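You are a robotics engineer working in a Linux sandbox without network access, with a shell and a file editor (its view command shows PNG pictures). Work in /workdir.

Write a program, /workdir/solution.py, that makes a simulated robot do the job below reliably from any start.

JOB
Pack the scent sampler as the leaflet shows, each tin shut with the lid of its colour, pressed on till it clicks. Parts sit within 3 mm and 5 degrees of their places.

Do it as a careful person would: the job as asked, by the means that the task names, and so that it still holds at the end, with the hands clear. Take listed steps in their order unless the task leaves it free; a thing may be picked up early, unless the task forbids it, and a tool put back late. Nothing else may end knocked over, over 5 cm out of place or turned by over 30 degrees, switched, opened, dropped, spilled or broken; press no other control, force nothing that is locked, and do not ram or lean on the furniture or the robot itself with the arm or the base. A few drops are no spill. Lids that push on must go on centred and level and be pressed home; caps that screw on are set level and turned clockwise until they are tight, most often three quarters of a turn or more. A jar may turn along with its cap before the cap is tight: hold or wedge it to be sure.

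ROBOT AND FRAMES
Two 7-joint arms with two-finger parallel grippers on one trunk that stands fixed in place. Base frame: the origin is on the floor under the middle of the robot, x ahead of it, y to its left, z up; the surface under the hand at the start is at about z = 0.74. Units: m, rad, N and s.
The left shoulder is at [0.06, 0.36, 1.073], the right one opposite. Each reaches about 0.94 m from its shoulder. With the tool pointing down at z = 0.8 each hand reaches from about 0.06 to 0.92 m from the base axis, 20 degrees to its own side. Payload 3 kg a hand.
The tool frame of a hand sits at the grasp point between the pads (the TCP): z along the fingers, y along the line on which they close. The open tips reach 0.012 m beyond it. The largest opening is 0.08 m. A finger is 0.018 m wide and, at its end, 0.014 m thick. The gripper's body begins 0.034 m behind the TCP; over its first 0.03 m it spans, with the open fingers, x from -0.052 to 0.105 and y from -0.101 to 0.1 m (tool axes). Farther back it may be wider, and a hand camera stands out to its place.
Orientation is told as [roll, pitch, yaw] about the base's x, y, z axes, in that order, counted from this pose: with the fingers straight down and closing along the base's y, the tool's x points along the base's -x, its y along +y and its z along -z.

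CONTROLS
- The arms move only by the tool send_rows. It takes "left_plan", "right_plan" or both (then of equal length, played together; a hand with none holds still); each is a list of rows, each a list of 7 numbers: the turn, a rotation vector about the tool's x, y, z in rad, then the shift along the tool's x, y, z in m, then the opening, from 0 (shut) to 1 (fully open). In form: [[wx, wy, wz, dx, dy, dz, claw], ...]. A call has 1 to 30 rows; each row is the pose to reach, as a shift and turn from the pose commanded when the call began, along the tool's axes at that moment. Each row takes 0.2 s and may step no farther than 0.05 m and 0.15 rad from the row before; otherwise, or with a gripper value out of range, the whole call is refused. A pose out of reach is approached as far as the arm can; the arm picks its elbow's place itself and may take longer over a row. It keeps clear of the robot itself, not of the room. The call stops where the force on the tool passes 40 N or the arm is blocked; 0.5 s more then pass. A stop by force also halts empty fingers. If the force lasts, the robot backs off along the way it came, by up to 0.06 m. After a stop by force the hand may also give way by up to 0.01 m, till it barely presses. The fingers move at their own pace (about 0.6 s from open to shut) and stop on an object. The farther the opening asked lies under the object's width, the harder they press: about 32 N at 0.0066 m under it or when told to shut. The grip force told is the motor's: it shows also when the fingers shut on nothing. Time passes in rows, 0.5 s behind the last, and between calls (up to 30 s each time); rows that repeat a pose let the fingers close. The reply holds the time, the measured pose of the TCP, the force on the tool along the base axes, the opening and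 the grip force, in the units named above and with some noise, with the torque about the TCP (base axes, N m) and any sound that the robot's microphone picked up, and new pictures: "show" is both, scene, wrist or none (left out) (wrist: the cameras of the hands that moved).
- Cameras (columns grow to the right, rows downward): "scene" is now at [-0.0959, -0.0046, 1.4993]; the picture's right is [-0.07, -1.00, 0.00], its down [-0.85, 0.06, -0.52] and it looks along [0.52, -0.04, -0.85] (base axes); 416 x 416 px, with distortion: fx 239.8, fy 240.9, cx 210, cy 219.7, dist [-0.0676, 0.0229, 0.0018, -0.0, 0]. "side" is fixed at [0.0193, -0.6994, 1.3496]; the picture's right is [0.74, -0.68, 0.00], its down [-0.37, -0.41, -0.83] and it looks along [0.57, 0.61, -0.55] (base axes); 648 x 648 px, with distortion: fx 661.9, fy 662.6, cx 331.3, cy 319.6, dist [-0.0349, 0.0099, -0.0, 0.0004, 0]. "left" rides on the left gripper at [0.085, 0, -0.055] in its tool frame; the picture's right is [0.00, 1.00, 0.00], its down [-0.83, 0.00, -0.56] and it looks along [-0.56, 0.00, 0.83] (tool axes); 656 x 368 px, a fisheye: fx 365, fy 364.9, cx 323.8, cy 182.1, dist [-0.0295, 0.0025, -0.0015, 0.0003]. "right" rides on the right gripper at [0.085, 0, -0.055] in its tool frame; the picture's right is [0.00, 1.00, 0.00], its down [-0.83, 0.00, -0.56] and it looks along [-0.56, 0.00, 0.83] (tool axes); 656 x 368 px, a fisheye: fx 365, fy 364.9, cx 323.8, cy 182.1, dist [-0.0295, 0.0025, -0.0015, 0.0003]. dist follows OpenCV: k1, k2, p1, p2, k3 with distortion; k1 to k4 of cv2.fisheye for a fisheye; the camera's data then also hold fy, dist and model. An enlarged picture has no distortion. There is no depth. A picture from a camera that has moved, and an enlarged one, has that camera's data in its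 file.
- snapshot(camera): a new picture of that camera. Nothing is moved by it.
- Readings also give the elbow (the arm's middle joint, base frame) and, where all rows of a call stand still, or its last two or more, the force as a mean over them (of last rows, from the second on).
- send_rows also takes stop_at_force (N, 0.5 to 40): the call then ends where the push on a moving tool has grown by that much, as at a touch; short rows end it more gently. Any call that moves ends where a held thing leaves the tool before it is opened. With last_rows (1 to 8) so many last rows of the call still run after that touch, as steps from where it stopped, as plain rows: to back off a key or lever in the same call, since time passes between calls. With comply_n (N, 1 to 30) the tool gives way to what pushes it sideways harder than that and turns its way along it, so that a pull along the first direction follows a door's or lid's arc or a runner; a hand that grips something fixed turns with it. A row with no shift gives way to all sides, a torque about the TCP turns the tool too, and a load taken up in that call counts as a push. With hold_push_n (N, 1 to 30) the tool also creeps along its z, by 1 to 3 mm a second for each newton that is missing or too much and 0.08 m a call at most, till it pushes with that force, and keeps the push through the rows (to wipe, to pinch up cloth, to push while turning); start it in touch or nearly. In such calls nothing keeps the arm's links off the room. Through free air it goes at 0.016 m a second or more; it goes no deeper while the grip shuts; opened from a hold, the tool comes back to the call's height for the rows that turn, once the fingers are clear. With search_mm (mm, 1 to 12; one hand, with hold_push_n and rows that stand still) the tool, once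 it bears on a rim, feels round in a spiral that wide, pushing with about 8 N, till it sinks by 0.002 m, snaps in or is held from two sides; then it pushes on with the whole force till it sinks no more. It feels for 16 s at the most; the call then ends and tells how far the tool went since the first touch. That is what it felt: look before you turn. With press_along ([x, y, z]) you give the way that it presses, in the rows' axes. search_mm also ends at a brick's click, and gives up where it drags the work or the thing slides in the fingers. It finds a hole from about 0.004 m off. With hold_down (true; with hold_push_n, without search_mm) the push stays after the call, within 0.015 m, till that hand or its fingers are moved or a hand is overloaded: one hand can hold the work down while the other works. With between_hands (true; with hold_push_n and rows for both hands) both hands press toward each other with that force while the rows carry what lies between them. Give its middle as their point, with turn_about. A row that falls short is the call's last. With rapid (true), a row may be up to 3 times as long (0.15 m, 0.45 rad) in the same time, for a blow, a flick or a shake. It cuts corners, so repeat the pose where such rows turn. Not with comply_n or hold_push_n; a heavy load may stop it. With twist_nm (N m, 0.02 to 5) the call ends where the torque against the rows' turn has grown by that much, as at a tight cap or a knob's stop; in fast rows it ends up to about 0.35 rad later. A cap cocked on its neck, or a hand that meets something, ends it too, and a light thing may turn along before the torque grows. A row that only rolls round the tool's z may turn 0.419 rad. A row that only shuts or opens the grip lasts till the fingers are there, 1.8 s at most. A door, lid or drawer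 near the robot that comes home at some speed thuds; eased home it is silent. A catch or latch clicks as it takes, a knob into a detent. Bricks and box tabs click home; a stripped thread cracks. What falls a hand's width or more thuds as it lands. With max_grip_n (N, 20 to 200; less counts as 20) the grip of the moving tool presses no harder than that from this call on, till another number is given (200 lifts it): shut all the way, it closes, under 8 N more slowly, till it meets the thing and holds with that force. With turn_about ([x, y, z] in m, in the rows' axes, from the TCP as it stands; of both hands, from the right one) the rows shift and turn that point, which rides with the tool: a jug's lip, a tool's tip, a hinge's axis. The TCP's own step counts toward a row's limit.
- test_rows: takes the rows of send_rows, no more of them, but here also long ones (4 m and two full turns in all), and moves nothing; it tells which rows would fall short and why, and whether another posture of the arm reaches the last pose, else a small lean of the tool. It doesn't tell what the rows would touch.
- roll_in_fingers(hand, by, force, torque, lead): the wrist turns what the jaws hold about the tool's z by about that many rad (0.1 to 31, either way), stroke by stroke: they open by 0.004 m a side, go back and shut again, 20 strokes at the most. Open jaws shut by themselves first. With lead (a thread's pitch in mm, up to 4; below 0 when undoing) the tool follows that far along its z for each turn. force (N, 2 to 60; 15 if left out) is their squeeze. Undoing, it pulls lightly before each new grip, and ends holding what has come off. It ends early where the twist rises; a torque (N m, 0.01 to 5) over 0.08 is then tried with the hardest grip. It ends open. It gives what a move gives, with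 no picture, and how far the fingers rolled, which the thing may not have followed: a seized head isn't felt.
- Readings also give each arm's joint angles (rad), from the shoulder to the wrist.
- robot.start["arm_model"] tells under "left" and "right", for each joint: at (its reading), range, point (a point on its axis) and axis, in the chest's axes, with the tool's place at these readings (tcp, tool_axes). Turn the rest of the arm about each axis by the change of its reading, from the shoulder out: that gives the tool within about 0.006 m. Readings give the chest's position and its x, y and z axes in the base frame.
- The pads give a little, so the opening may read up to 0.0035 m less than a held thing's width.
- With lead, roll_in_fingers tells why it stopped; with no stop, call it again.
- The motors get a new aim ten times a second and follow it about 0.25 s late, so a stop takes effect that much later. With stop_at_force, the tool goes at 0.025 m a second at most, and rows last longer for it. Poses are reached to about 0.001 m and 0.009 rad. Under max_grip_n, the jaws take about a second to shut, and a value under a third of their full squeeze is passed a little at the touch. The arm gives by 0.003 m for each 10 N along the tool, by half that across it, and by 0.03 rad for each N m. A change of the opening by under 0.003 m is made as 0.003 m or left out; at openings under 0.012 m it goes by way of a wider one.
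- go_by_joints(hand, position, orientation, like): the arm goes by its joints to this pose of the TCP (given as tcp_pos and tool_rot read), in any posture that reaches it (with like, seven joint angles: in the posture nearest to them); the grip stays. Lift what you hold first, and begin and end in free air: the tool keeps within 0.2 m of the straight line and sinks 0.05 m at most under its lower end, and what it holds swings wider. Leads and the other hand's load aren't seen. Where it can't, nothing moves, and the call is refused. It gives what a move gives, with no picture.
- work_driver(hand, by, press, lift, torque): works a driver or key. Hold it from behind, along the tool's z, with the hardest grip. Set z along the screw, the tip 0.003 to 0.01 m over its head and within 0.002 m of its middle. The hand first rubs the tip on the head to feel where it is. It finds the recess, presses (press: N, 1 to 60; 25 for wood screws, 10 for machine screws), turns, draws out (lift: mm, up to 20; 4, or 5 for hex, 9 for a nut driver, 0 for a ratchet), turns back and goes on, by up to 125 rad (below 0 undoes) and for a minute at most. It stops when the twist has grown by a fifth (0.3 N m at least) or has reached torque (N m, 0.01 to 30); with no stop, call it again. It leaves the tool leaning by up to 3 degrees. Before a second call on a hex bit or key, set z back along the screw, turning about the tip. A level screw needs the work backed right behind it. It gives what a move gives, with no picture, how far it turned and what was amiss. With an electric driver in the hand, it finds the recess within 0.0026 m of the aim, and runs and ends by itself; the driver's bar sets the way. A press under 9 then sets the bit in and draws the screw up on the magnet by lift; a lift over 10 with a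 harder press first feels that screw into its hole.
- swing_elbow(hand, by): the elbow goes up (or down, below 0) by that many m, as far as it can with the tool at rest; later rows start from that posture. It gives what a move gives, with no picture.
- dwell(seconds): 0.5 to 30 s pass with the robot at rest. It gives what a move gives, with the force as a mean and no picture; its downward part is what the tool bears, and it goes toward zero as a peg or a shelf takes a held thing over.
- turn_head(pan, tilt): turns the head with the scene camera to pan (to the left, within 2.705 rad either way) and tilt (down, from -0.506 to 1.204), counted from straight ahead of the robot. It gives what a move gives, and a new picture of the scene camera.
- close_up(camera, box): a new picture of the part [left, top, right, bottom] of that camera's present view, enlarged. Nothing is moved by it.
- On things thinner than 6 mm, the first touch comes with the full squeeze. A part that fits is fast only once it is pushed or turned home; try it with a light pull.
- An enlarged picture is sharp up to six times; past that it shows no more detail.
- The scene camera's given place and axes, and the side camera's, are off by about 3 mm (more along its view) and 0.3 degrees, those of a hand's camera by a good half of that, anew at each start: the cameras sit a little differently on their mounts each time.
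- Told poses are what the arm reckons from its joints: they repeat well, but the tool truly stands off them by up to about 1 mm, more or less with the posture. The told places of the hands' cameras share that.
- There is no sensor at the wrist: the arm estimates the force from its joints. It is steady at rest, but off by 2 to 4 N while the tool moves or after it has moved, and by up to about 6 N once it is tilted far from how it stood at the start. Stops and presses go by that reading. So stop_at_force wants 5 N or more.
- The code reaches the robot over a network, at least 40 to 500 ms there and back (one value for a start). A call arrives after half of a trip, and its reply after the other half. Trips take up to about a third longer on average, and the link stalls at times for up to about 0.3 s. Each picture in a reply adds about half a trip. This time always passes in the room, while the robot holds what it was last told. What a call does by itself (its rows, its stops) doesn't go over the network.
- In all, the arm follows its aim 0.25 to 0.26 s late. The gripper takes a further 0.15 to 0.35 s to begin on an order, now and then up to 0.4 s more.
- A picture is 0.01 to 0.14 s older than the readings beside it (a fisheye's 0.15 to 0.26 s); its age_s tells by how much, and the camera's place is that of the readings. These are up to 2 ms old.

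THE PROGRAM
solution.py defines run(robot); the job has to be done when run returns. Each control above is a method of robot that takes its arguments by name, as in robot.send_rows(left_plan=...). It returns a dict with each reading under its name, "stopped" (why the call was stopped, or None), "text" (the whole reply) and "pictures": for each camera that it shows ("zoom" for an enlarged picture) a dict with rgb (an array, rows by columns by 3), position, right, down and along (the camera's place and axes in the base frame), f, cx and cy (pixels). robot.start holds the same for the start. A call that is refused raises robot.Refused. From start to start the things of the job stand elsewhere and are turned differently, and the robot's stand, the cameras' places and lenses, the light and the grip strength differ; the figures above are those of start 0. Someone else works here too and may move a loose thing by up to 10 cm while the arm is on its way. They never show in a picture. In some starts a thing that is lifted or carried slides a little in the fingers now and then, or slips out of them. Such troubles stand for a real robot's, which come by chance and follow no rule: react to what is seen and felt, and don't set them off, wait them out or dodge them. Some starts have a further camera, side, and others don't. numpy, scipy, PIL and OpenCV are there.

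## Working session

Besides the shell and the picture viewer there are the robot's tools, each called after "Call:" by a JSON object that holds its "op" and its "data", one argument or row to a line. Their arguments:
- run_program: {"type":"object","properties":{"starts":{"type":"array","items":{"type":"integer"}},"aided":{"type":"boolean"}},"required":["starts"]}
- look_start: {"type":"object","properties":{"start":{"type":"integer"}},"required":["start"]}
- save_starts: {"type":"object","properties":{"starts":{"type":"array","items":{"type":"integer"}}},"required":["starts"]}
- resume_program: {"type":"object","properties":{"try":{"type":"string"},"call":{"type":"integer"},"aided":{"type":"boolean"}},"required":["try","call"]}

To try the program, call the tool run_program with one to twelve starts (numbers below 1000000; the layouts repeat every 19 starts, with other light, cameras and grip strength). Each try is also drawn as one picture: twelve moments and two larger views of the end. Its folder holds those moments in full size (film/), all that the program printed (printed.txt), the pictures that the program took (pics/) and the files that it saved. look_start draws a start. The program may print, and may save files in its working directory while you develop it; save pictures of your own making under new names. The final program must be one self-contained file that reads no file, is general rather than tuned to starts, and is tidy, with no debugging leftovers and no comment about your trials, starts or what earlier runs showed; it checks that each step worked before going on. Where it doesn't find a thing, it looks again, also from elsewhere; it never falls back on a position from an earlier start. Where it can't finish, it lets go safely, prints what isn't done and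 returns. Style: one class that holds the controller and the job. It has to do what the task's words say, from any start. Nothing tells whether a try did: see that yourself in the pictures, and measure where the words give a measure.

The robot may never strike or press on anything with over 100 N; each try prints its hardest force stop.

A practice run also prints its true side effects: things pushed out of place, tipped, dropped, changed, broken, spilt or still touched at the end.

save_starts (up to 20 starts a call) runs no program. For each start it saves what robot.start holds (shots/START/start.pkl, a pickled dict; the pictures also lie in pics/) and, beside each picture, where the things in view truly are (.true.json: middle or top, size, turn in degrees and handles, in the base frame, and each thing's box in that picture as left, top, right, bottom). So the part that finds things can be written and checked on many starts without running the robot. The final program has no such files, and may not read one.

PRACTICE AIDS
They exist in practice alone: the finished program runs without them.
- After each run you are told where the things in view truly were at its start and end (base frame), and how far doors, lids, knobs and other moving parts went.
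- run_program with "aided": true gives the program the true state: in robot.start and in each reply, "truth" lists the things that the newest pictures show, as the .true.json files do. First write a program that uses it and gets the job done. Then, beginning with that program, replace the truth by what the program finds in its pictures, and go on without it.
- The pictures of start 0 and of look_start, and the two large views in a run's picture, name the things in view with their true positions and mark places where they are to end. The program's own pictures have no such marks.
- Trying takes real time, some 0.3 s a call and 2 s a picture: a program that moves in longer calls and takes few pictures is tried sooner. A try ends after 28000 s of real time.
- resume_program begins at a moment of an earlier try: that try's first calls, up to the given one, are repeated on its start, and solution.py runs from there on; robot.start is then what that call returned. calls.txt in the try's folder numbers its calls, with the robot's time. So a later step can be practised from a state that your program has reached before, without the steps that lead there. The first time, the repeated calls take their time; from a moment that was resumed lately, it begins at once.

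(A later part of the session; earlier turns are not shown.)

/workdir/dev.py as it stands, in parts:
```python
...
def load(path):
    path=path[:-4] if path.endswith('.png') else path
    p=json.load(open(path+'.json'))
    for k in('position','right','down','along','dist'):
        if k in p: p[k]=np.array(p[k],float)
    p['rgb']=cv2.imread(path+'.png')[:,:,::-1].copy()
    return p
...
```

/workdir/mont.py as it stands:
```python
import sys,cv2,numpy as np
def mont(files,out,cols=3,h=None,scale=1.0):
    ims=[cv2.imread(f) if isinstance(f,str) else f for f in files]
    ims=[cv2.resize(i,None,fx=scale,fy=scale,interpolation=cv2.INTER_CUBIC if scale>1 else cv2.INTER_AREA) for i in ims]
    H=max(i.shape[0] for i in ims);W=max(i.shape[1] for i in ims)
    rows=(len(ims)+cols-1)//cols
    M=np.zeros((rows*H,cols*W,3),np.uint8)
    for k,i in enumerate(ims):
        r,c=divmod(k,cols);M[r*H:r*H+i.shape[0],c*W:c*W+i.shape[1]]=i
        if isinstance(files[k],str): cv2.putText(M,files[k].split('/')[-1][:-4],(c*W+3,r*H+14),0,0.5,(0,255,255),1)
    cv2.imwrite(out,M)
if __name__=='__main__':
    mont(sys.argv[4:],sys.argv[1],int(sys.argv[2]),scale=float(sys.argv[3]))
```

```bash
cd /workdir; cat src/p2_see.py; cat t1.py; cat aided.py
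```

```text
    # ------------------------------------------------------------------ pictures

    @staticmethod
    def project(picture, points):
        """Pixel coordinates of points in the base frame."""
        local = (points - picture.position.astype(points.dtype)) @ picture.axes.astype(points.dtype)
        x, y, z = local[..., 0], local[..., 1], local[..., 2]
        if picture.dist is None:
            scale = 1 / np.maximum(z, 1e-4)
        else:
            radius = np.hypot(x, y) + 1e-9
            angle = np.arctan2(radius, z)
            square, k = np.minimum(angle * angle, 2.0), picture.dist
            scale = angle / radius * (
                1 + square * (k[0] + square * (k[1] + square * (k[2] + square * k[3]))))
        return np.stack([picture.cx + picture.f * x * scale, picture.cy + picture.fy * y * scale], -1)

    def develop(self, raw, screens=()):
        """A reply's picture made ready for use. `screens` are (pose, solids) that hide things."""
        rgb = raw["rgb"].astype(np.float32)
        fisheye = raw.get("model") == "fisheye"
        picture = Record(
            position=np.array(raw["position"], float), f=float(raw["f"]),
            axes=self.unit([raw["right"], raw["down"], raw["along"]]).T,
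            fy=float(raw.get("fy", raw["f"])), cx=float(raw["cx"]), cy=float(raw["cy"]),
            dist=[float(k) for k in raw["dist"]] if fisheye else None, rgb=rgb,
            size=np.array(rgb.shape[1::-1]), screens=list(screens), fields={},
            tone=np.log(cv2.GaussianBlur(rgb, (0, 0), 0.8 if fisheye else 1.0) + 20))
        slope = np.hypot(cv2.Sobel(picture.tone, -1, 1, 0), cv2.Sobel(picture.tone, -1, 0, 1)) / 8
        picture.grain = max(0.008, 2.0 * float(np.median(np.linalg.norm(slope, axis=2))))
        hsv = cv2.cvtColor(cv2.GaussianBlur(rgb, (0, 0), 1.0) / 255, cv2.COLOR_RGB2HSV)
        hue, saturation, value = hsv[..., 0], hsv[..., 1], hsv[..., 2]
        picture.paints = np.stack([
            np.clip(1 + (spread - np.abs(self.wrap(hue - middle, 360))) / 4, 0, 1)
            * np.clip(1 + np.minimum(saturation - least, most - saturation) / 0.08, 0, 1)
            * np.clip(value / dimmest * 4 - 3, 0, 1)
            for middle, spread, least, most, dimmest in PAINTS.values()])
        return picture

    @staticmethod
    def edge_field(picture, slack):
        """For 8 directions, how well each pixel lies on such an edge, give or take `slack` px."""
        if 0 not in picture.fields:
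            across = cv2.Sobel(picture.tone, -1, 1, 0) / 8
            down = cv2.Sobel(picture.tone, -1, 0, 1) / 8
            total, layers = (across ** 2 + down ** 2).sum(2), []
            for angle in np.arange(8) * np.pi / 8:
                power = ((down * np.float32(np.cos(angle)) - across * np.float32(np.sin(angle)))
                         ** 2).sum(2)
                crest = cv2.dilate(power, np.ones((5, 5), np.uint8))
                layers.append(power / (power + (1.5 * picture.grain) ** 2)
                              * (power / (total + 1e-9)) ** 3 * np.sqrt(power / (crest + 1e-9)))
            picture.fields[0] = np.stack(layers).astype(np.float32)
        if slack not in picture.fields:
            layers = []
            for layer in picture.fields[0]:
                for step in range(slack):
                    kernel = cv2.getStructuringElement((cv2.MORPH_CROSS, cv2.MORPH_RECT)[step % 2],
                                                       (3, 3))
                    layer = np.maximum(layer, cv2.dilate(layer, kernel) - 0.8 / (slack + 1))
                layers.append(layer)
            picture.fields[slack] = np.stack(layers)
        return picture.fields[slack]

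    def hidden(self, eye, points, screens):
        """Which points cannot be seen from `eye` for the (pose, solids) in the way."""
        result = np.zeros(len(points), bool)
        for pose, solids in screens:
            inverse = np.linalg.inv(pose)
            origin = self.apply(inverse, eye[None])[0]
            rays = self.apply(inverse, points) - origin
            lengths = (rays ** 2).sum(1)
            for solid in solids:
                nearest = np.clip(rays @ (solid.centre - origin) / lengths, 0, 1)
                gaps = np.linalg.norm(origin + rays * nearest[:, None] - solid.centre, axis=1)
                near = np.flatnonzero((gaps < solid.radius) & ~result)
                if len(near):
                    outside = solid.planes[:, :3] @ origin + solid.planes[:, 3] + 0.4 * MM
                    rate = rays[near] @ solid.planes[:, :3].T
                    crossing = -outside / np.where(np.abs(rate) < 1e-9, 1e-9, rate)
                    enter = np.where(rate <= -1e-9, crossing, 0).max(1)
                    leave = np.where(rate > -1e-9, crossing, 1).min(1)
                    result[near] = np.maximum(enter, 0) < np.minimum(leave, 1)
        return result

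    def showing(self, shape, poses, picture):
        """Which edge samples and paint samples face the camera, for each of the poses."""
        eyes = np.einsum("nji,nj->ni", poses[:, :3, :3], picture.position - poses[:, :3, 3])
        eyes = eyes.astype(np.float32)
        first = eyes @ shape.faces.T > (shape.faces * shape.points).sum(1)
        second = eyes @ shape.others.T > (shape.others * shape.points).sum(1)
        spots = eyes @ shape.spot_faces.T - (shape.spot_faces * shape.spots).sum(1)
        return ((first != second) | (shape.always & first),
                spots > 0.25 * np.linalg.norm(eyes, axis=1, keepdims=True))

    def pixels(self, picture, points):
        """Nearest columns and rows of points, and whether they lie in the picture."""
        spots = np.rint(self.project(picture, points)).astype(np.int32)
        inside = ((spots >= 2) & (spots < picture.size - 2)).all(-1)
        spots[~inside] = 0
        return spots[..., 0], spots[..., 1], inside

    def paint_match(self, shape, poses, picture):
        """How well the thing's paints show at each of the poses, from 0 to 1."""
        columns, rows, inside = self.pixels(picture, self.apply(poses.astype(np.float32),
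                                                                shape.spots))
        shown = self.showing(shape, poses, picture)[1] & inside
        values = picture.paints[shape.paints, rows, columns] * shown
        shares = [(values[:, group].sum(1) + 0.3) / (shown[:, group].sum(1) + 0.6)
                  for group in (shape.paints == paint for paint in set(shape.paints))]
        return np.sqrt(np.min(shares, 0) * values.sum(1) / (shown.sum(1) + 0.5))

    def edge_match(self, shape, poses, picture, slack, thinning=1):
        """How well the thing's edges show at each of the poses, from 0 to 1."""
        shown = self.showing(shape, poses, picture)[0][:, ::thinning]
        which, sample = np.nonzero(shown)
        single = poses.astype(np.float32)
        points = self.apply(single, shape.points[::thinning])[which, sample]
        tangents = (shape.tangents[::thinning] @ np.swapaxes(single[:, :3, :3], 1, 2))[which, sample]
        way = self.project(picture, points + tangents * np.float32(MM)) - self.project(picture, points)
        direction = np.rint(np.arctan2(way[:, 1], way[:, 0]) * 8 / np.pi).astype(int) % 8
        columns, rows, inside = self.pixels(picture, points)
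        values = np.where(inside, self.edge_field(picture, slack)[direction, rows, columns], 0.25)
        return np.bincount(which, values, len(poses)) / (shown.sum(1) + 2)

    def search(self, shape, poses, pictures, freedom, keep=4):
        """Climbs from the likeliest of many poses to a few that fit the pictures best.

        `freedom` is how far (three shifts, three turns) the poses lie from their neighbours.
        """
        def rate(batch, scale):
            total = 0
            for picture in pictures:
                reach = np.linalg.norm(batch[:, :3, 3].mean(0) - picture.position)
                slack = min((1, 2, 4, 7), key=lambda s: abs(s - scale * 4 * MM * picture.f / reach))
                total += (self.edge_match(shape, batch, picture, slack,
                                          max(1, len(shape.points) // 150) | 1)
                          * (0.3 + self.paint_match(shape, batch, picture)))
            return total

        def best(batch, scale, count, apart):
            scores = np.concatenate([rate(batch[k:k + 1500], scale)
                                     for k in range(0, len(batch), 1500)])
            marks = self.apply(batch, shape.centre + shape.radius * np.array(
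                [[0, 0, 0], [0, 0, 1], [1, 0, 0]][:3 if shape.period > 4 else 2]))
            if shape.period:
                along = batch[:, :3, 0]
                marks = np.concatenate([marks, shape.radius * along[:, :, None] * along[:, None] / 2], 1)
            chosen = []
            while len(chosen) < count and scores.max() > 0:
                chosen.append(int(np.argmax(scores)))
                scores[np.abs(marks - marks[chosen[-1]]).max((1, 2)) < apart] = 0
            return batch[chosen]

        if len(poses) > 3000:
            paint = sum(np.concatenate([self.paint_match(shape, poses[k:k + 5000], picture)
                                        for k in range(0, len(poses), 5000)])
                        for picture in pictures)
            poses = poses[np.argsort(-paint)[:max(3000, min(len(poses) // 8, 12000))]]
        if not len(poses):
            return poses
        for scale, count, apart in ((1.0, 8 * keep, 0.006), (0.7, 4 * keep, 0.008),
                                    (0.5, 2 * keep, 0.01), (0.3, keep, 0.012)):
            poses = best(poses, scale, count, apart)
            if not len(poses):
                return poses
            steps = self.random.normal(size=(len(poses), 16 * np.count_nonzero(freedom), 6))
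            steps *= np.asarray(freedom) * scale * 0.7
            steps[:, 0] = 0
            poses = self.nudged(poses[:, None], steps[..., :3], steps[..., 3:], shape.centre)
            poses = poses.reshape(-1, 4, 4)
        return best(poses, 0.25, keep, 0.012)

    def visible_edges(self, shape, pose, picture, screens):
        """Indices of the edge samples that the picture should show."""
        chosen = np.flatnonzero(self.showing(shape, pose[None], picture)[0][0])
        points = self.apply(pose, shape.points[chosen].astype(float))
        inside = self.pixels(picture, points)[2]
        chosen, points = chosen[inside], points[inside]
        screens = [(pose, shape.opaque)] + picture.screens + list(screens)
        return chosen[~self.hidden(picture.position, points, screens)]

    def edge_offsets(self, shape, pose, picture, chosen, window):
        """Looks across each chosen edge sample for the edge, within about `window` metres.

        Returns the rates of the samples' crosswise motion with the pose, their offsets
        (both in metres at the sample) and how clearly each edge was seen.
        """
        points = self.apply(pose, shape.points[chosen].astype(float))
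        spots = self.project(picture, points)
        rates = np.stack([self.project(picture, points + 1e-4 * axis) - spots
                          for axis in np.eye(3)], -1) / 1e-4
        along = np.einsum("nij,nj->ni", rates, shape.tangents[chosen] @ pose[:3, :3].T)
        scale = picture.f / np.linalg.norm(points - picture.position, axis=1)
        end_on = np.linalg.norm(along, axis=1) < 0.25 * scale
        along = self.unit(along)
        across = along[:, ::-1] * [-1, 1]
        spread = np.maximum(window * scale, 0.9)[:, None]
        steps = np.arange(-np.ceil(2.5 * spread.max()) - 1, np.ceil(2.5 * spread.max()) + 1.1, 0.5)
        lanes = np.linspace(-1, 1, 5) * np.clip(1.2 * MM * scale, 1.5, 8)[:, None]
        grid = (spots[:, None, None] + across[:, None, None] * steps[:, None]
                + (along[:, None] * lanes[..., None])[:, :, None]).astype(np.float32)
        grid = grid.reshape(-1, len(steps), 2)
        profile = cv2.remap(picture.tone, grid[..., 0], grid[..., 1], cv2.INTER_LINEAR,
                            borderMode=cv2.BORDER_REPLICATE).reshape(len(points), 5, -1, 3).mean(1)
        slope = np.linalg.norm(profile[:, 3:] - profile[:, :-3], axis=2) / 1.5
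        steps = steps[:-3] + 0.75
        crest = np.zeros_like(slope, bool)
        crest[:, 1:-1] = (slope[:, 1:-1] >= slope[:, :-2]) & (slope[:, 1:-1] > slope[:, 2:])
        strength = slope ** 2 / (slope ** 2 + picture.grain ** 2)
        merit = crest * strength * slope ** 0.5 * np.exp(-0.5 * (steps / spread) ** 2)
        rows, peak = np.arange(len(points)), np.clip(merit.argmax(1), 1, len(steps) - 2)
        before, top, after = slope[rows, peak - 1], slope[rows, peak], slope[rows, peak + 1]
        offset = steps[peak] + np.clip(0.25 * (after - before) / (2 * top - before - after + 1e-9),
                                       -0.25, 0.25)
        clarity = strength[rows, peak] * np.exp(-0.5 * (offset / spread[:, 0] / 1.3) ** 2)
        pull = np.einsum("ni,nij->nj", across, rates) / scale[:, None]
        lever = points - self.apply(pose, shape.centre[None])
        return np.hstack([pull, np.cross(lever, pull)]), offset / scale, clarity * ~end_on

    def fit(self, shape, pose, pictures, doubt, screens=(), window=2 * MM, axes=np.eye(3)):
        """Fits a pose to the edges in the pictures.

        `doubt` is how far the given pose may be off, in three shifts and three turns along
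        `axes`. The result holds the pose, the share of the edges and of the paints that
        were seen where they belong, and how many edge samples were in view.
        """
        weights = np.kron(np.eye(2), axes.T) / np.asarray(doubt, float)[:, None]
        prior, moved, clarity = weights.T @ weights, np.zeros(6), np.zeros(0)
        for turn, size in enumerate(np.r_[np.geomspace(window, 0.45 * MM, 6), 0.45 * MM]):
            if turn % 2 == 0:
                views = [(p, self.visible_edges(shape, pose, p, screens)) for p in pictures]
                views = [view for view in views if len(view[1])]
            if not views:
                return Record(pose=pose, edges=0.0, paint=0.0, count=0, score=0.0)
            rates, offsets, clarity = map(np.concatenate, zip(
                *[self.edge_offsets(shape, pose, p, chosen, size) for p, chosen in views]))
            step = np.zeros(6)
            for _ in range(3):
                miss = (offsets - rates @ step) / max(0.7 * size, 0.3 * MM)
                trust = clarity / (1 + miss ** 2) / (0.35 * MM) ** 2 * min(1, 40 / len(miss))
                step = np.linalg.solve((rates.T * trust) @ rates + prior,
                                       (rates.T * trust) @ offsets - prior @ moved)
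            moved += step
            pose = self.nudged(pose, step[:3], step[3:], shape.centre)
        paints = [self.paint_seen(shape, pose, picture, screens) for picture, _ in views]
        edges, paint = float(clarity.sum() / (len(clarity) + 3)), float(np.mean(paints))
        return Record(pose=pose, edges=edges, paint=paint, count=len(clarity),
                      score=edges * min(1.0, 0.15 + 1.4 * paint))

    def paint_seen(self, shape, pose, picture, screens):
        """The share of the thing's unhidden paint samples that show their paint."""
        points = self.apply(pose, shape.spots.astype(float))
        columns, rows, shown = self.pixels(picture, points)
        shown &= self.showing(shape, pose[None], picture)[1][0]
        shown &= ~self.hidden(picture.position, points, picture.screens + list(screens))
        values = picture.paints[shape.paints, rows, columns]
        shares = [(values[group].sum() + 0.4) / (group.sum() + 0.6)
                  for group in (shown & (shape.paints == paint) for paint in set(shape.paints))]
        return float(np.sqrt(min(shares) * (values[shown].sum() + 0.4) / (shown.sum() + 0.6)))
from dev import *
import time
P=mk(); S=P.shapes; ims=[]; free=[.01,.01,.01,.02,.02,.1]
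def go(f,name,pos,yaw):
    pic=P.develop(load(f)); t=time.time(); sh=S[name]; pose=P.frame(pos,[0,0,np.radians(yaw)])
    c=P.search(sh,pose[None],[pic],[.003,.003,0,0,0,.02 if sh.period else 0],1)[0]
    r=P.fit(sh,c,[pic],free if sh.period else [.01,.01,.01,.004,.004,1e-5])
    print(name,np.round((r.pose[:3,3]-pos)*1000,2),np.round(P.turn_between(pose,r.pose),4),'e%.2f p%.2f n%d %.2fs grain %.3f'%(r.edges,r.paint,r.count,time.time()-t,pic.grain))
    ims.append(draw(P,pic,[(sh,r.pose)])); return r,pic
A='runs/005_start0/pics/'; B='runs/004_start0/pics/'
for k in('006','010','015','019','024','029','034','038'): go(A+k+'_zoom','case',[0.573,-0.092,0.752],-90)
ims=ims[4:6]
for k in('052','055'): go(A+k+'_zoom','cover',[0.62,-0.312,0.752],80)
go(B+'015_zoom','long divider',[0.493,-0.362,0.758],-90); go(B+'020_zoom','stand',[0.453,-0.362,0.752],-90)
go(B+'025_zoom','snuffer bell',[0.603,0.062,0.752],0); go(B+'026_zoom','green tin',[0.538,0.168,0.752],0); go(B+'033_zoom','green tin',[0.538,0.168,0.752],0)
go(B+'027_zoom','match pot',[0.486,0.077,0.752],0); go(B+'031_zoom','purple lid',[0.433,0.173,0.752],0); go(B+'032_zoom','snuffer bell',[0.603,0.062,0.752],0)
mont(ims,'v/a.png',4,scale=0.75)
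import numpy as np, time
from scipy.spatial.transform import Rotation as Rot
R0=np.diag([-1.,1,-1])
CAMP=np.array([0.085,0,-0.055]); CR=np.array([0,1.,0]); CD=np.array([-0.826,0,-0.5637]); CA=np.array([-0.5637,0,0.826])
def ori(yaw,pitch=0,roll=0): return Rot.from_euler('xyz',[roll,pitch,yaw]).as_matrix()@R0
def wrap(a,per=2*np.pi): return (a+per/2)%per-per/2
class A:
    def __init__(s,robot):
        s.robot=robot; s.r=robot.start; s.cmd={h:s.pose(h) for h in('left','right')}; s.f=open('log.txt','w',buffering=1); s.claw={'left':1,'right':1}; s.T={}; s.note(s.r)
    def note(s,r):
        sh=[]
        for t in r.get('truth') or []:
            if t['name']=='short divider': sh.append(t)
            else: s.T[t['name']]=t
        if sh: s.T['short']=sh
    def log(s,*a): print(*a,file=s.f)
    def pose(s,h): return np.array(s.r[h+'_tcp_pos']),Rot.from_euler('xyz',s.r[h+'_tool_rot']).as_matrix()@R0
    def rep(s,h,tag):
        p,R=s.cmd[h]; p1,R1=s.pose(h)
        ex=[l for l in s.r['text'].split('\n') if not l.startswith(('t:','left','right','chest','head','stopped'))]
        if tag or ex or s.r['stopped']: s.log('  ',tag,'%.1f'%s.r['t'],p1,np.round((p1-p)*1000,1),np.round(1000*Rot.from_matrix(R1@R.T).as_rotvec()).astype(int),s.r[h+'_ft_force'],s.r[h+'_finger_gap'],s.r[h+'_finger_force'],(s.r['stopped'] or '').replace('the force on the tool changed by as much as was asked','F').split('; the commanded')[0],ex)
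    def move(s,h,p=None,R=None,gap=None,step=0.04,hold=0,tag='',**kw):
        p0,Ra=s.cmd[h]
        if p is None: p=p0
        if R is None: R=Ra
        if gap is not None: s.claw[h]=gap/0.08
        d=Ra.T@(np.array(p)-p0); w=Rot.from_matrix(Ra.T@R).as_rotvec()
        n=int(max(1,np.ceil(np.linalg.norm(d)/step),np.ceil(np.linalg.norm(w)/0.13)))
        rows=[[*(w*k/n),*(d*k/n),s.claw[h]] for k in range(1,n+1)]; rows+=rows[-1:]*hold
        s.r=s.robot.send_rows(**{h+'_plan':[[float(x) for x in r] for r in rows]},**kw); s.note(s.r)
        s.cmd[h]=(np.array(p,float),R); s.rep(h,tag)
        if s.r['stopped'] or 'hold_push_n' in kw or np.linalg.norm(s.pose(h)[0]-p)>0.004: s.cmd[h]=(s.pose(h)[0],R)
    def up(s,h,z,**k): p=s.cmd[h][0].copy(); p[2]=z; s.move(h,p,**k)
    def zoom(s,h,X,half):
        p,R=s.pose(h); d=R.T@(np.array(X)-p)-CAMP; x,y,z=d@CR,d@CD,d@CA
        r=np.hypot(x,y); th=np.arctan2(r,z); td=th*(1-0.0295*th**2); u,v=324+365*td*x/r,182+365*td*y/r
        u=np.clip(u,half,656-half); v=np.clip(v,half,368-half)
        r=s.robot.close_up(camera=h,box=[int(u-half),int(v-half),int(u+half),int(v+half)]); s.note(r)
    def snap(s,h): s.note(s.robot.snapshot(camera=h))
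    def cell(s,u,v):
        t=s.T['sampler case']; a=np.radians(t['yaw']); U=np.array([np.cos(a),np.sin(a),0]); V=np.array([-np.sin(a),np.cos(a),0])
        return np.array([*t['centre'][:2],0])+U*u+V*(v+0.008),a
    def st(s,n): t=s.T[n]; s.log('  true',n,t['centre'],t['yaw'],t['tilt'],t['foot_top_z'])
def run(robot):
    a=A(robot); Z=lambda z:np.array([0,0,z])
    a.move('left',[0.45,0.4,1.0],ori(0)); h='right'
    a.move(h,a.cell(0,0)[0]+Z(0.95),ori(0),show='wrist')
    for k,(u,da) in enumerate(((0,0),(-0.029,np.pi/2),(0.029,np.pi/2))):
        a.log('divider',k)
        L=a.T['long divider'] if k==0 else None
        if k==0: L0=np.array(L['centre'])
        c=L0-[0.04*k,0,0]; y=np.pi/2; R=ori(y); off=0.015 if k==0 else -0.016
        g=np.array([c[0],c[1],0])+R[:,0]*off
        a.move(h,g+Z(0.84),R,gap=0.02,show='wrist'); a.up(h,0.7815,step=0.02,tag='down'); a.move(h,gap=0,tag='grip')
        a.up(h,0.85,step=0.02,show='wrist')
        p,yaw=a.cell(u,0); y=wrap(yaw+da-0.8,np.pi)+0.8; R=ori(y)
        a.move(h,p+R[:,0]*off+Z(0.85),R,show='wrist'); p,yaw=a.cell(u,0); y=wrap(yaw+da-0.8,np.pi)+0.8; R=ori(y)
        a.move(h,p+R[:,0]*off+Z(0.809),R,step=0.02,tag='hover',show='wrist'); a.zoom(h,p+Z(0.79),184)
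        a.up(h,0.778,step=0.003,stop_at_force=8,tag='insert',show='wrist'); a.move(h,gap=0.02); a.up(h,0.88,show='wrist')
        a.st('long divider'); a.log([(t['centre'],t['yaw'],t['tilt']) for t in a.T['short']]); a.st('sampler case')
    a.move(h,[0.45,-0.42,1.0],ori(0)); h='left'
    plan={'purple':(-0.058,0.029),'orange':(0.058,0.029),'green':(0.058,-0.029),'pink':(-0.058,-0.029)}
    def carry(name,uv,zg,zh,zd,gap,da=np.pi/2):
        a.log(name); y=wrap(a.cell(0,0)[1]+da,np.pi); R=ori(y)
        c=np.array([*a.T[name]['centre'][:2],0]); a.move(h,c+Z(0.87),R,gap=gap,show='wrist'); a.zoom(h,c+Z(0.77),100)
        c=np.array([*a.T[name]['centre'][:2],0]); a.move(h,c+Z(0.83),R); a.up(h,zg,step=0.015,tag='down'); a.move(h,gap=0,tag='grip'); a.up(h,zh+0.03,step=0.02,show='wrist')
        p,_=a.cell(*uv); a.move(h,p+Z(zh+0.03),show='wrist'); p,_=a.cell(*uv); a.move(h,p+Z(zh),step=0.02,tag='hover',show='wrist'); a.st(name); a.zoom(h,p+Z(0.79),184)
        a.up(h,zd,step=0.003,stop_at_force=6,tag='set'); return p
    for col,uv in plan.items():
        carry(col+' tin',uv,0.791,0.825,0.79,0.07); a.move(h,gap=0.06); a.up(h,0.87,show='wrist'); a.st(col+' tin')
    for k,(col,uv) in enumerate(plan.items()):
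        p=carry(col+' lid',uv,0.766,0.815,0.795,0.07); a.snap(h); a.st(col+' lid'); a.move(h,gap=0.066); a.up(h,0.83,show='wrist'); a.st(col+' lid')
        a.move(h,gap=0); a.up(h,0.80,step=0.003,stop_at_force=6,tag='touch'); a.move(h,hold=8,hold_push_n=28,tag='press'); a.up(h,0.87,show='wrist'); a.st(col+' lid'); a.st(col+' tin')
    carry('match pot',(0,-0.029),0.788,0.835,0.79,0.065,0); a.move(h,gap=0.056); a.up(h,0.87,show='wrist'); a.st('match pot')
    carry('snuffer bell',(0,0.029),0.792,0.845,0.79,0.03,0); a.move(h,gap=0.025); a.up(h,0.87,show='wrist'); a.st('snuffer bell')
    a.move(h,[0.45,0.4,1.0],ori(0)); h='right'
    t=a.T['case cover']; c=np.array([*t['centre'][:2],0]); y=wrap(np.radians(t['yaw'])+np.pi/8,np.pi/4); rel=y-np.radians(t['yaw'])
    a.move(h,c+Z(0.9),ori(y),gap=0.04,show='wrist'); a.up(h,0.817,step=0.02); a.move(h,gap=0,tag='grip'); a.up(h,0.89,step=0.02,show='wrist')
    p,yaw=a.cell(0,0); y=wrap(yaw+rel,np.pi); a.move(h,p+Z(0.89),ori(y),show='wrist'); a.up(h,0.852,step=0.01,show='wrist',tag='hover'); a.zoom(h,p+Z(0.79),184)
    a.up(h,0.815,step=0.003,stop_at_force=6,tag='set'); a.move(h,gap=0.04); a.up(h,0.95,show='wrist'); a.st('case cover'); a.zoom(h,p+Z(0.79),184)
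```

```bash
cd /workdir; head -50 truth19.txt; ls runs/*; ls shots/0 shots/0/pics; python mont.py v/a.png 2 1.0 start0/pics/000_side.png start0/pics/000_scene.png start0/pics/000_left.png start0/pics/000_right.png
```

```text
==  0 ['scene', 'left', 'right', 'side']
   case cover [0.62, -0.312, 0.787] [0.194, 0.136, 0.071] 80.0 0 [0.752, 0.823]
   green lid [0.433, 0.258, 0.757] [0.053, 0.053, 0.01] -90.0 0 [0.752, 0.762]
   green tin [0.538, 0.168, 0.77] [0.048, 0.048, 0.036] -90.0 0 [0.752, 0.788]
   long divider [0.493, -0.362, 0.769] [0.176, 0.004, 0.022] -90.0 0 [0.758, 0.78]
   match pot [0.486, 0.077, 0.772] [0.045, 0.045, 0.04] 1.0 0 [0.752, 0.792]
   orange lid [0.433, 0.003, 0.757] [0.053, 0.053, 0.01] -90.0 0 [0.752, 0.762]
   orange tin [0.645, 0.267, 0.77] [0.048, 0.048, 0.036] -14.0 0 [0.752, 0.788]
   pink lid [0.39, 0.08, 0.757] [0.053, 0.053, 0.01] 139.0 0 [0.752, 0.762]
   pink tin [0.512, 0.251, 0.77] [0.048, 0.048, 0.036] -113.0 0 [0.752, 0.788]
   purple lid [0.433, 0.173, 0.757] [0.053, 0.053, 0.01] -90.0 0 [0.752, 0.762]
   purple tin [0.641, 0.181, 0.77] [0.048, 0.048, 0.036] 151.0 0 [0.752, 0.788]
   sampler board [0.533, -0.092, 0.746] [0.8, 0.33, 0.012] -90.0 0 [0.74, 0.752]
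   sampler case [0.565, -0.092, 0.767] [0.2, 0.158, 0.03] -90.0 0 [0.752, 0.782]
   short divider [0.413, -0.362, 0.769] [0.118, 0.004, 0.022] -90.0 0 [0.758, 0.78]
   short divider [0.453, -0.362, 0.769] [0.118, 0.004, 0.022] -90.0 0 [0.758, 0.78]
   snuffer bell [0.603, 0.062, 0.772] [0.045, 0.045, 0.04] 163.0 0 [0.752, 0.792]
==  1 ['scene', 'left', 'right', 'side']
   case cover [0.733, -0.386, 0.785] [0.194, 0.136, 0.071] 102.0 5 [0.74, 0.83]
   divider stand [0.503, -0.312, 0.758] [0.09, 0.11, 0.013] -90.0 0 [0.752, 0.765]
   green lid [0.483, 0.308, 0.757] [0.053, 0.053, 0.01] -90.0 0 [0.752, 0.762]
   green tin [0.588, 0.218, 0.77] [0.048, 0.048, 0.036] -90.0 0 [0.752, 0.788]
   long divider [0.543, -0.312, 0.769] [0.176, 0.004, 0.022] -90.0 0 [0.758, 0.78]
   match pot [0.62, 0.117, 0.772] [0.045, 0.045, 0.04] -88.0 0 [0.752, 0.792]
   orange lid [0.523, 0.054, 0.757] [0.053, 0.053, 0.01] 156.0 0 [0.752, 0.762]
   orange tin [0.694, 0.305, 0.77] [0.048, 0.048, 0.036] 134.0 0 [0.752, 0.788]
   pink lid [0.526, 0.138, 0.757] [0.053, 0.053, 0.01] -90.0 0 [0.752, 0.762]
   pink tin [0.588, 0.303, 0.77] [0.048, 0.048, 0.036] -90.0 0 [0.752, 0.788]
   purple lid [0.483, 0.223, 0.757] [0.053, 0.053, 0.01] -90.0 0 [0.752, 0.762]
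   purple tin [0.691, 0.218, 0.77] [0.048, 0.048, 0.036] -94.0 0 [0.752, 0.788]
   sampler case [0.571, -0.076, 0.767] [0.2, 0.158, 0.03] -180.0 0 [0.752, 0.782]
   short divider [0.463, -0.312, 0.769] [0.118, 0.004, 0.022] -90.0 0 [0.758, 0.78]
   short divider [0.503, -0.312, 0.769] [0.118, 0.004, 0.022] -90.0 0 [0.758, 0.78]
   snuffer bell [0.711, 0.111, 0.772] [0.045, 0.045, 0.04] 177.0 0 [0.752, 0.792]
==  2 ['scene', 'left', 'right', 'side']
   case cover [0.708, -0.372, 0.787] [0.194, 0.136, 0.071] -90.0 0 [0.752, 0.823]
   green lid [0.501, 0.262, 0.757] [0.053, 0.053, 0.01] -2.0 0 [0.752, 0.762]
   green tin [0.668, 0.145, 0.77] [0.048, 0.048, 0.036] 16.0 0 [0.752, 0.788]
   long divider [0.593, -0.362, 0.769] [0.176, 0.004, 0.022] -90.0 0 [0.758, 0.78]
   match pot [0.614, 0.072, 0.772] [0.045, 0.045, 0.04] 167.0 0 [0.752, 0.792]
   orange lid [0.501, 0.005, 0.757] [0.053, 0.053, 0.01] 24.0 0 [0.752, 0.762]
   orange tin [0.713, 0.273, 0.77] [0.048, 0.048, 0.036] 140.0 0 [0.752, 0.788]
   pink lid [0.533, 0.088, 0.757] [0.053, 0.053, 0.01] -90.0 0 [0.752, 0.762]
   pink tin [0.792, 0.184, 0.77] [0.048, 0.048, 0.036] -45.0 0 [0.752, 0.788]
   purple lid [0.533, 0.173, 0.757] [0.053, 0.053, 0.01] -90.0 0 [0.752, 0.762]
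   purple tin [0.81, 0.271, 0.766] [0.048, 0.048, 0.036] -117.0 26 [0.736, 0.797]
   sampler board [0.633, -0.092, 0.746] [0.8, 0.33, 0.012] -90.0 0 [0.74, 0.752]
   sampler case [0.665, -0.092, 0.767] [0.2, 0.158, 0.03] -90.0 0 [0.752, 0.782]
   short divider [0.513, -0.362, 0.769] [0.118, 0.004, 0.022] -90.0 0 [0.758, 0.78]
   short divider [0.553, -0.362, 0.769] [0.118, 0.004, 0.022] -90.0 0 [0.758, 0.78]
runs/002_start0:
calls.txt
film
film.png
pics
printed.txt
solution.py

runs/003_start0:
calls.txt
film
film.png
pics
printed.txt
solution.py

runs/004_start0:
calls.txt
film
film.png
pics
printed.txt
solution.py

runs/005_start0:
calls.txt
film
film.png
pics
printed.txt
solution.py

runs/006_start1:
calls.txt
film
film.png
log.txt
pics
printed.txt
solution.py

runs/007_start7:
calls.txt
film
film.png
log.txt
pics
printed.txt
solution.py

runs/008_start102:
calls.txt
film
film.png
log.txt
pics
printed.txt
solution.py

runs/008_start121:
calls.txt
film
film.png
log.txt
pics
printed.txt
solution.py

runs/008_start26:
calls.txt
film
film.png
log.txt
pics
printed.txt
solution.py

runs/008_start45:
calls.txt
film
film.png
log.txt
pics
printed.txt
solution.py

runs/008_start64:
calls.txt
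film
film.png
log.txt
pics
printed.txt
solution.py

runs/008_start83:
calls.txt
film
film.png
log.txt
pics
printed.txt
solution.py
shots/0:
pics
start.pkl

shots/0/pics:
000_left.json
000_left.png
000_left.true.json
000_right.json
000_right.png
000_right.true.json
000_scene.json
000_scene.png
000_scene.true.json
000_side.json
000_side.png
000_side.true.json
```

View /workdir/v/a.png

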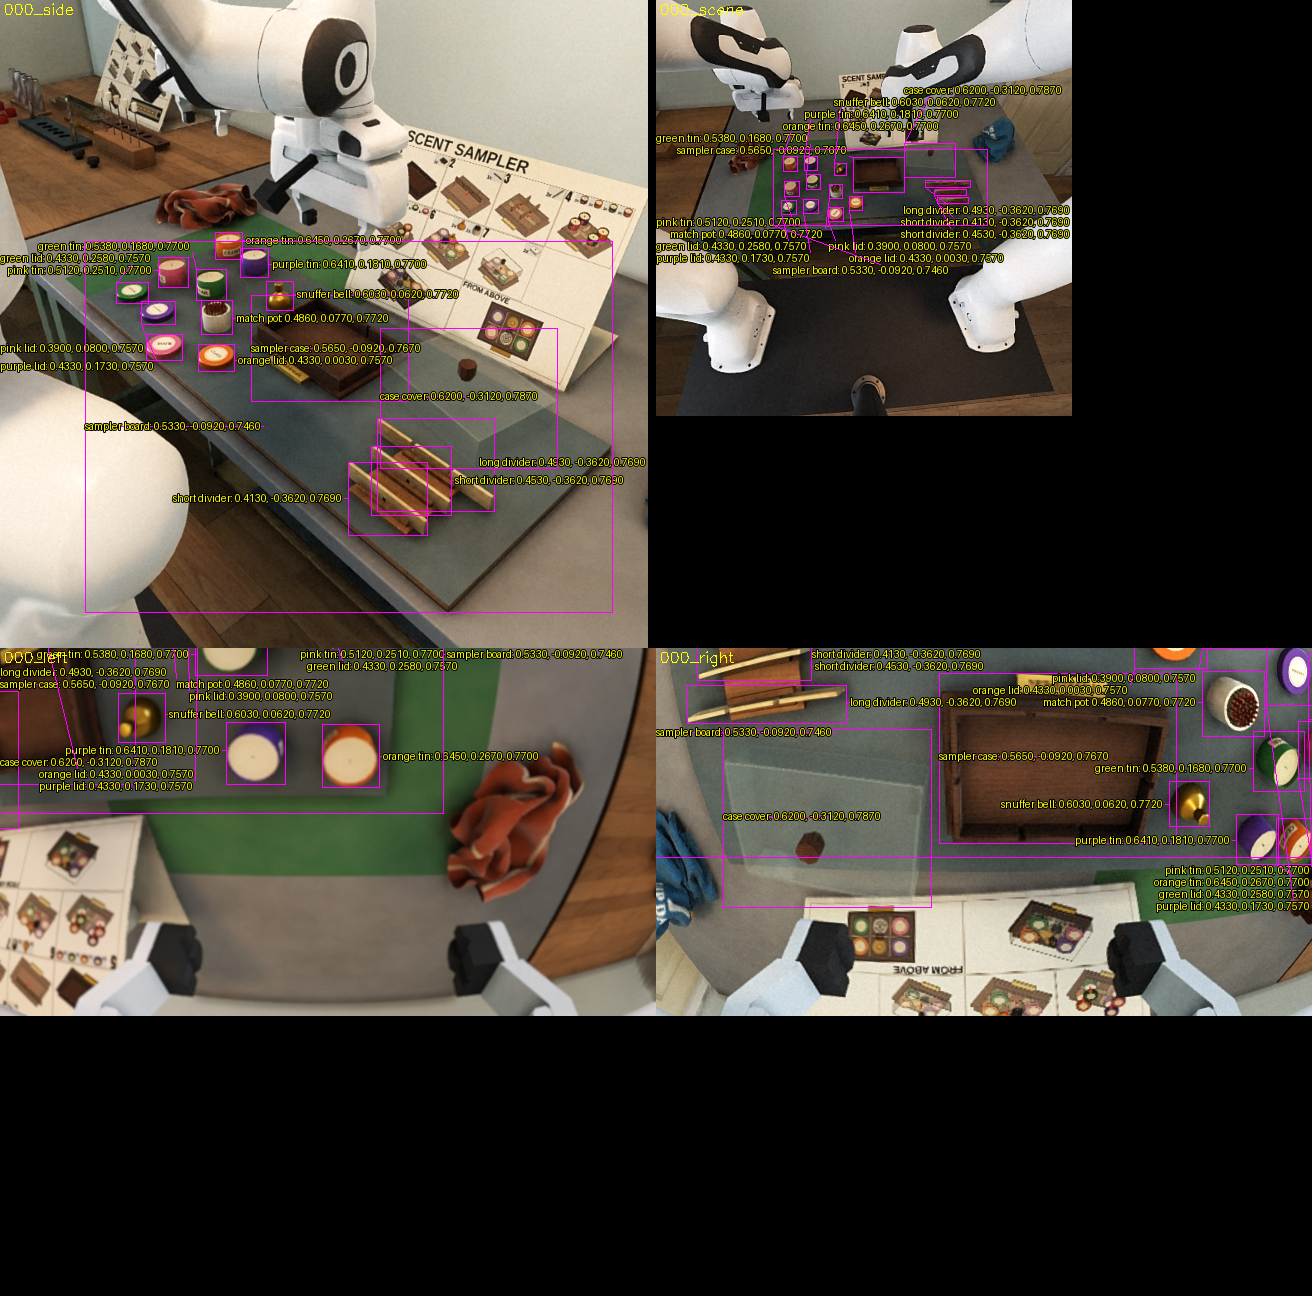

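```bash
cd /workdir; python -c "
import pickle,json
s=pickle.load(open('shots/0/start.pkl','rb'))
print([k for k in s])
print(json.dumps(s['arm_model'],default=lambda a:a.tolist())[:3500])
for i in range(19):
    s=pickle.load(open(f'shots/{i}/start.pkl','rb')); print(i,s['left_tcp_pos'],s['right_tcp_pos'],s['left_tool_rot'],s['chest position'])
"; grep -h -m3 -i "test_rows" runs/*/calls.txt | head; grep -h -i -B1 -A3 "short\b.*row\|fall short" runs/00[2-5]*/printed.txt | head -20
```

```text
['stopped', 'text', 't', 'left_tcp_pos', 'left_tool_rot', 'left_ft_force', 'left_wrist_torque', 'left_finger_gap', 'left_finger_force', 'left_joint angles', 'left_elbow', 'right_tcp_pos', 'right_tool_rot', 'right_ft_force', 'right_wrist_torque', 'right_finger_gap', 'right_finger_force', 'right_joint angles', 'right_elbow', 'chest position', 'chest axes', 'head pan, tilt', 'pictures', 'arm_model']
{"left": {"at": [0.122, 0.07959, 0.08831, 2.10103, -0.0082, 0.96115, 0.21502], "range": [[-2.86234, 2.86234], [-1.72788, 1.72788], [-2.86234, 2.86234], [0.10472, 3.03687], [-2.86234, 2.86234], [-0.57596, 3.12414], [-3.64774, 2.07694]], "point": [[0.06, 0.36, 0.0], [0.06, 0.36, 0.0], [0.0849, 0.3569, 0.315], [0.1653, 0.3398, 0.3085], [0.5193, 0.2632, 0.1563], [0.5193, 0.2632, 0.1563], [0.6052, 0.2444, 0.0493]], "axis": [[0.0, 0.0, -1.0], [0.1218, 0.9926, 0.0], [-0.0789, 0.0097, -0.9968], [0.2085, 0.978, -0.007], [-0.8011, 0.1749, 0.5724], [0.2131, 0.977, -0.0002], [0.0, 0.0002, 1.0]], "slides": [false, false, false, false, false, false, false], "tcp": [0.6052, 0.2444, -0.0507], "tool_axes": [[-1.0, -0.0003, 0.0], [-0.0003, 1.0, -0.0002], [0.0, -0.0002, -1.0]]}, "right": {"at": [0.3351, -0.04119, 0.07505, 2.3171, 0.00332, 0.86446, 0.40631], "range": [[-2.86234, 2.86234], [-1.72788, 1.72788],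 [-2.86234, 2.86234], [0.10472, 3.03687], [-2.86234, 2.86234], [-0.57596, 3.12414], [-3.64774, 2.07694]], "point": [[0.06, -0.36, 0.0], [0.06, -0.36, 0.0], [0.0477, -0.3643, 0.3157], [0.1233, -0.3314, 0.3191], [0.4407, -0.194, 0.133], [0.4407, -0.194, 0.133], [0.5216, -0.1591, 0.0261]], "axis": [[0.0, 0.0, 1.0], [-0.3289, 0.9444, 0.0], [-0.0388, -0.0135, 0.9992], [-0.3987, 0.9171, -0.0031], [0.699, 0.3018, -0.6483], [-0.3967, 0.9179, -0.0005], [0.0011, -0.0001, -1.0]], "slides": [false, false, false, false, false, false, false], "tcp": [0.5217, -0.1591, -0.0739], "tool_axes": [[-1.0, -0.0017, -0.0011], [-0.0017, 1.0, -0.0001], [0.0011, -0.0001, -1.0]]}}
0 [0.6051, 0.2446, 1.0223] [0.5217, -0.1589, 0.999] [0.0, 0.0, 0.0] [0.0002, 0.0001, 1.0731]
1 [0.5918, 0.3457, 1.0889] [0.5302, -0.1913, 1.0249] [0.0, 0.0, 0.0] [0.0, 0.0001, 1.073]
2 [0.6131, 0.2264, 1.0017] [0.629, -0.1945, 1.0788] [0.0, 0.0, 0.0] [0.0001, 0.0001, 1.073]
3 [0.4744, 0.3345, 1.0668] [0.628, -0.1044, 1.0631] [0.0, 0.0, 0.0] [-0.0001, -0.0002, 1.0731]
4 [0.477, 0.2066, 1.0244] [0.4926, -0.1599, 1.063] [0.0, 0.0, 0.0] [-0.0001, -0.0001, 1.0731]
5 [0.5515, 0.2725, 1.0897] [0.6041, -0.2043, 1.0266] [0.0, 0.0, 0.0] [-0.0001, -0.0001, 1.0731]
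6 [0.5182, 0.1484, 0.9932] [0.4341, -0.2909, 1.0103] [0.0, 0.0, 0.002] [-0.0001, -0.0002, 1.073]
7 [0.6059, 0.2812, 1.0431] [0.6384, -0.1889, 1.0673] [0.0, 0.0, 0.0] [-0.0002, 0.0002, 1.0731]
8 [0.6423, 0.2324, 1.0756] [0.4597, -0.231, 0.9924] [0.0, 0.0, 0.0] [-0.0, -0.0, 1.0729]
9 [0.4053, 0.0649, 1.0926] [0.5186, -0.2553, 1.0419] [0.0, 0.0, 0.002] [0.0001, 0.0001, 1.073]
10 [0.496, 0.1865, 1.0098] [0.5151, -0.338, 1.0224] [0.0, 0.0, 0.0] [0.0001, 0.0001, 1.0732]
11 [0.5429, 0.3241, 1.0193] [0.5512, -0.1348, 1.0935] [0.0, 0.0, 0.0] [-0.0, -0.0, 1.0729]
12 [0.6061, 0.3436, 1.0512] [0.4919, -0.1527, 1.0084] [0.0, 0.0, 0.002] [0.0, 0.0, 1.073]
13 [0.6416, 0.2044, 1.0985] [0.6033, -0.3306, 1.0138] [0.0, 0.0, 0.002] [0.0001, 0.0001, 1.0731]
14 [0.4784, 0.2382, 1.0858] [0.6308, -0.1826, 1.0513] [0.0, -0.002, 0.002] [-0.0001, -0.0001, 1.073]
15 [0.6257, 0.2337, 1.0125] [0.6099, -0.2309, 1.0842] [0.0, 0.0, 0.002] [0.0001, -0.0001, 1.073]
16 [0.5138, 0.2034, 1.0109] [0.5714, -0.3189, 1.0307] [0.0, 0.002, 0.0] [0.0002, 0.0, 1.0732]
17 [0.502, 0.2769, 1.0372] [0.5445, -0.2538, 1.0463] [0.0, 0.0, 0.002] [-0.0001, 0.0, 1.0729]
18 [0.5618, 0.2578, 1.0017] [0.6347, -0.2518, 1.036] [0.0, 0.0, 0.002] [0.0, 0.0, 1.073]
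```

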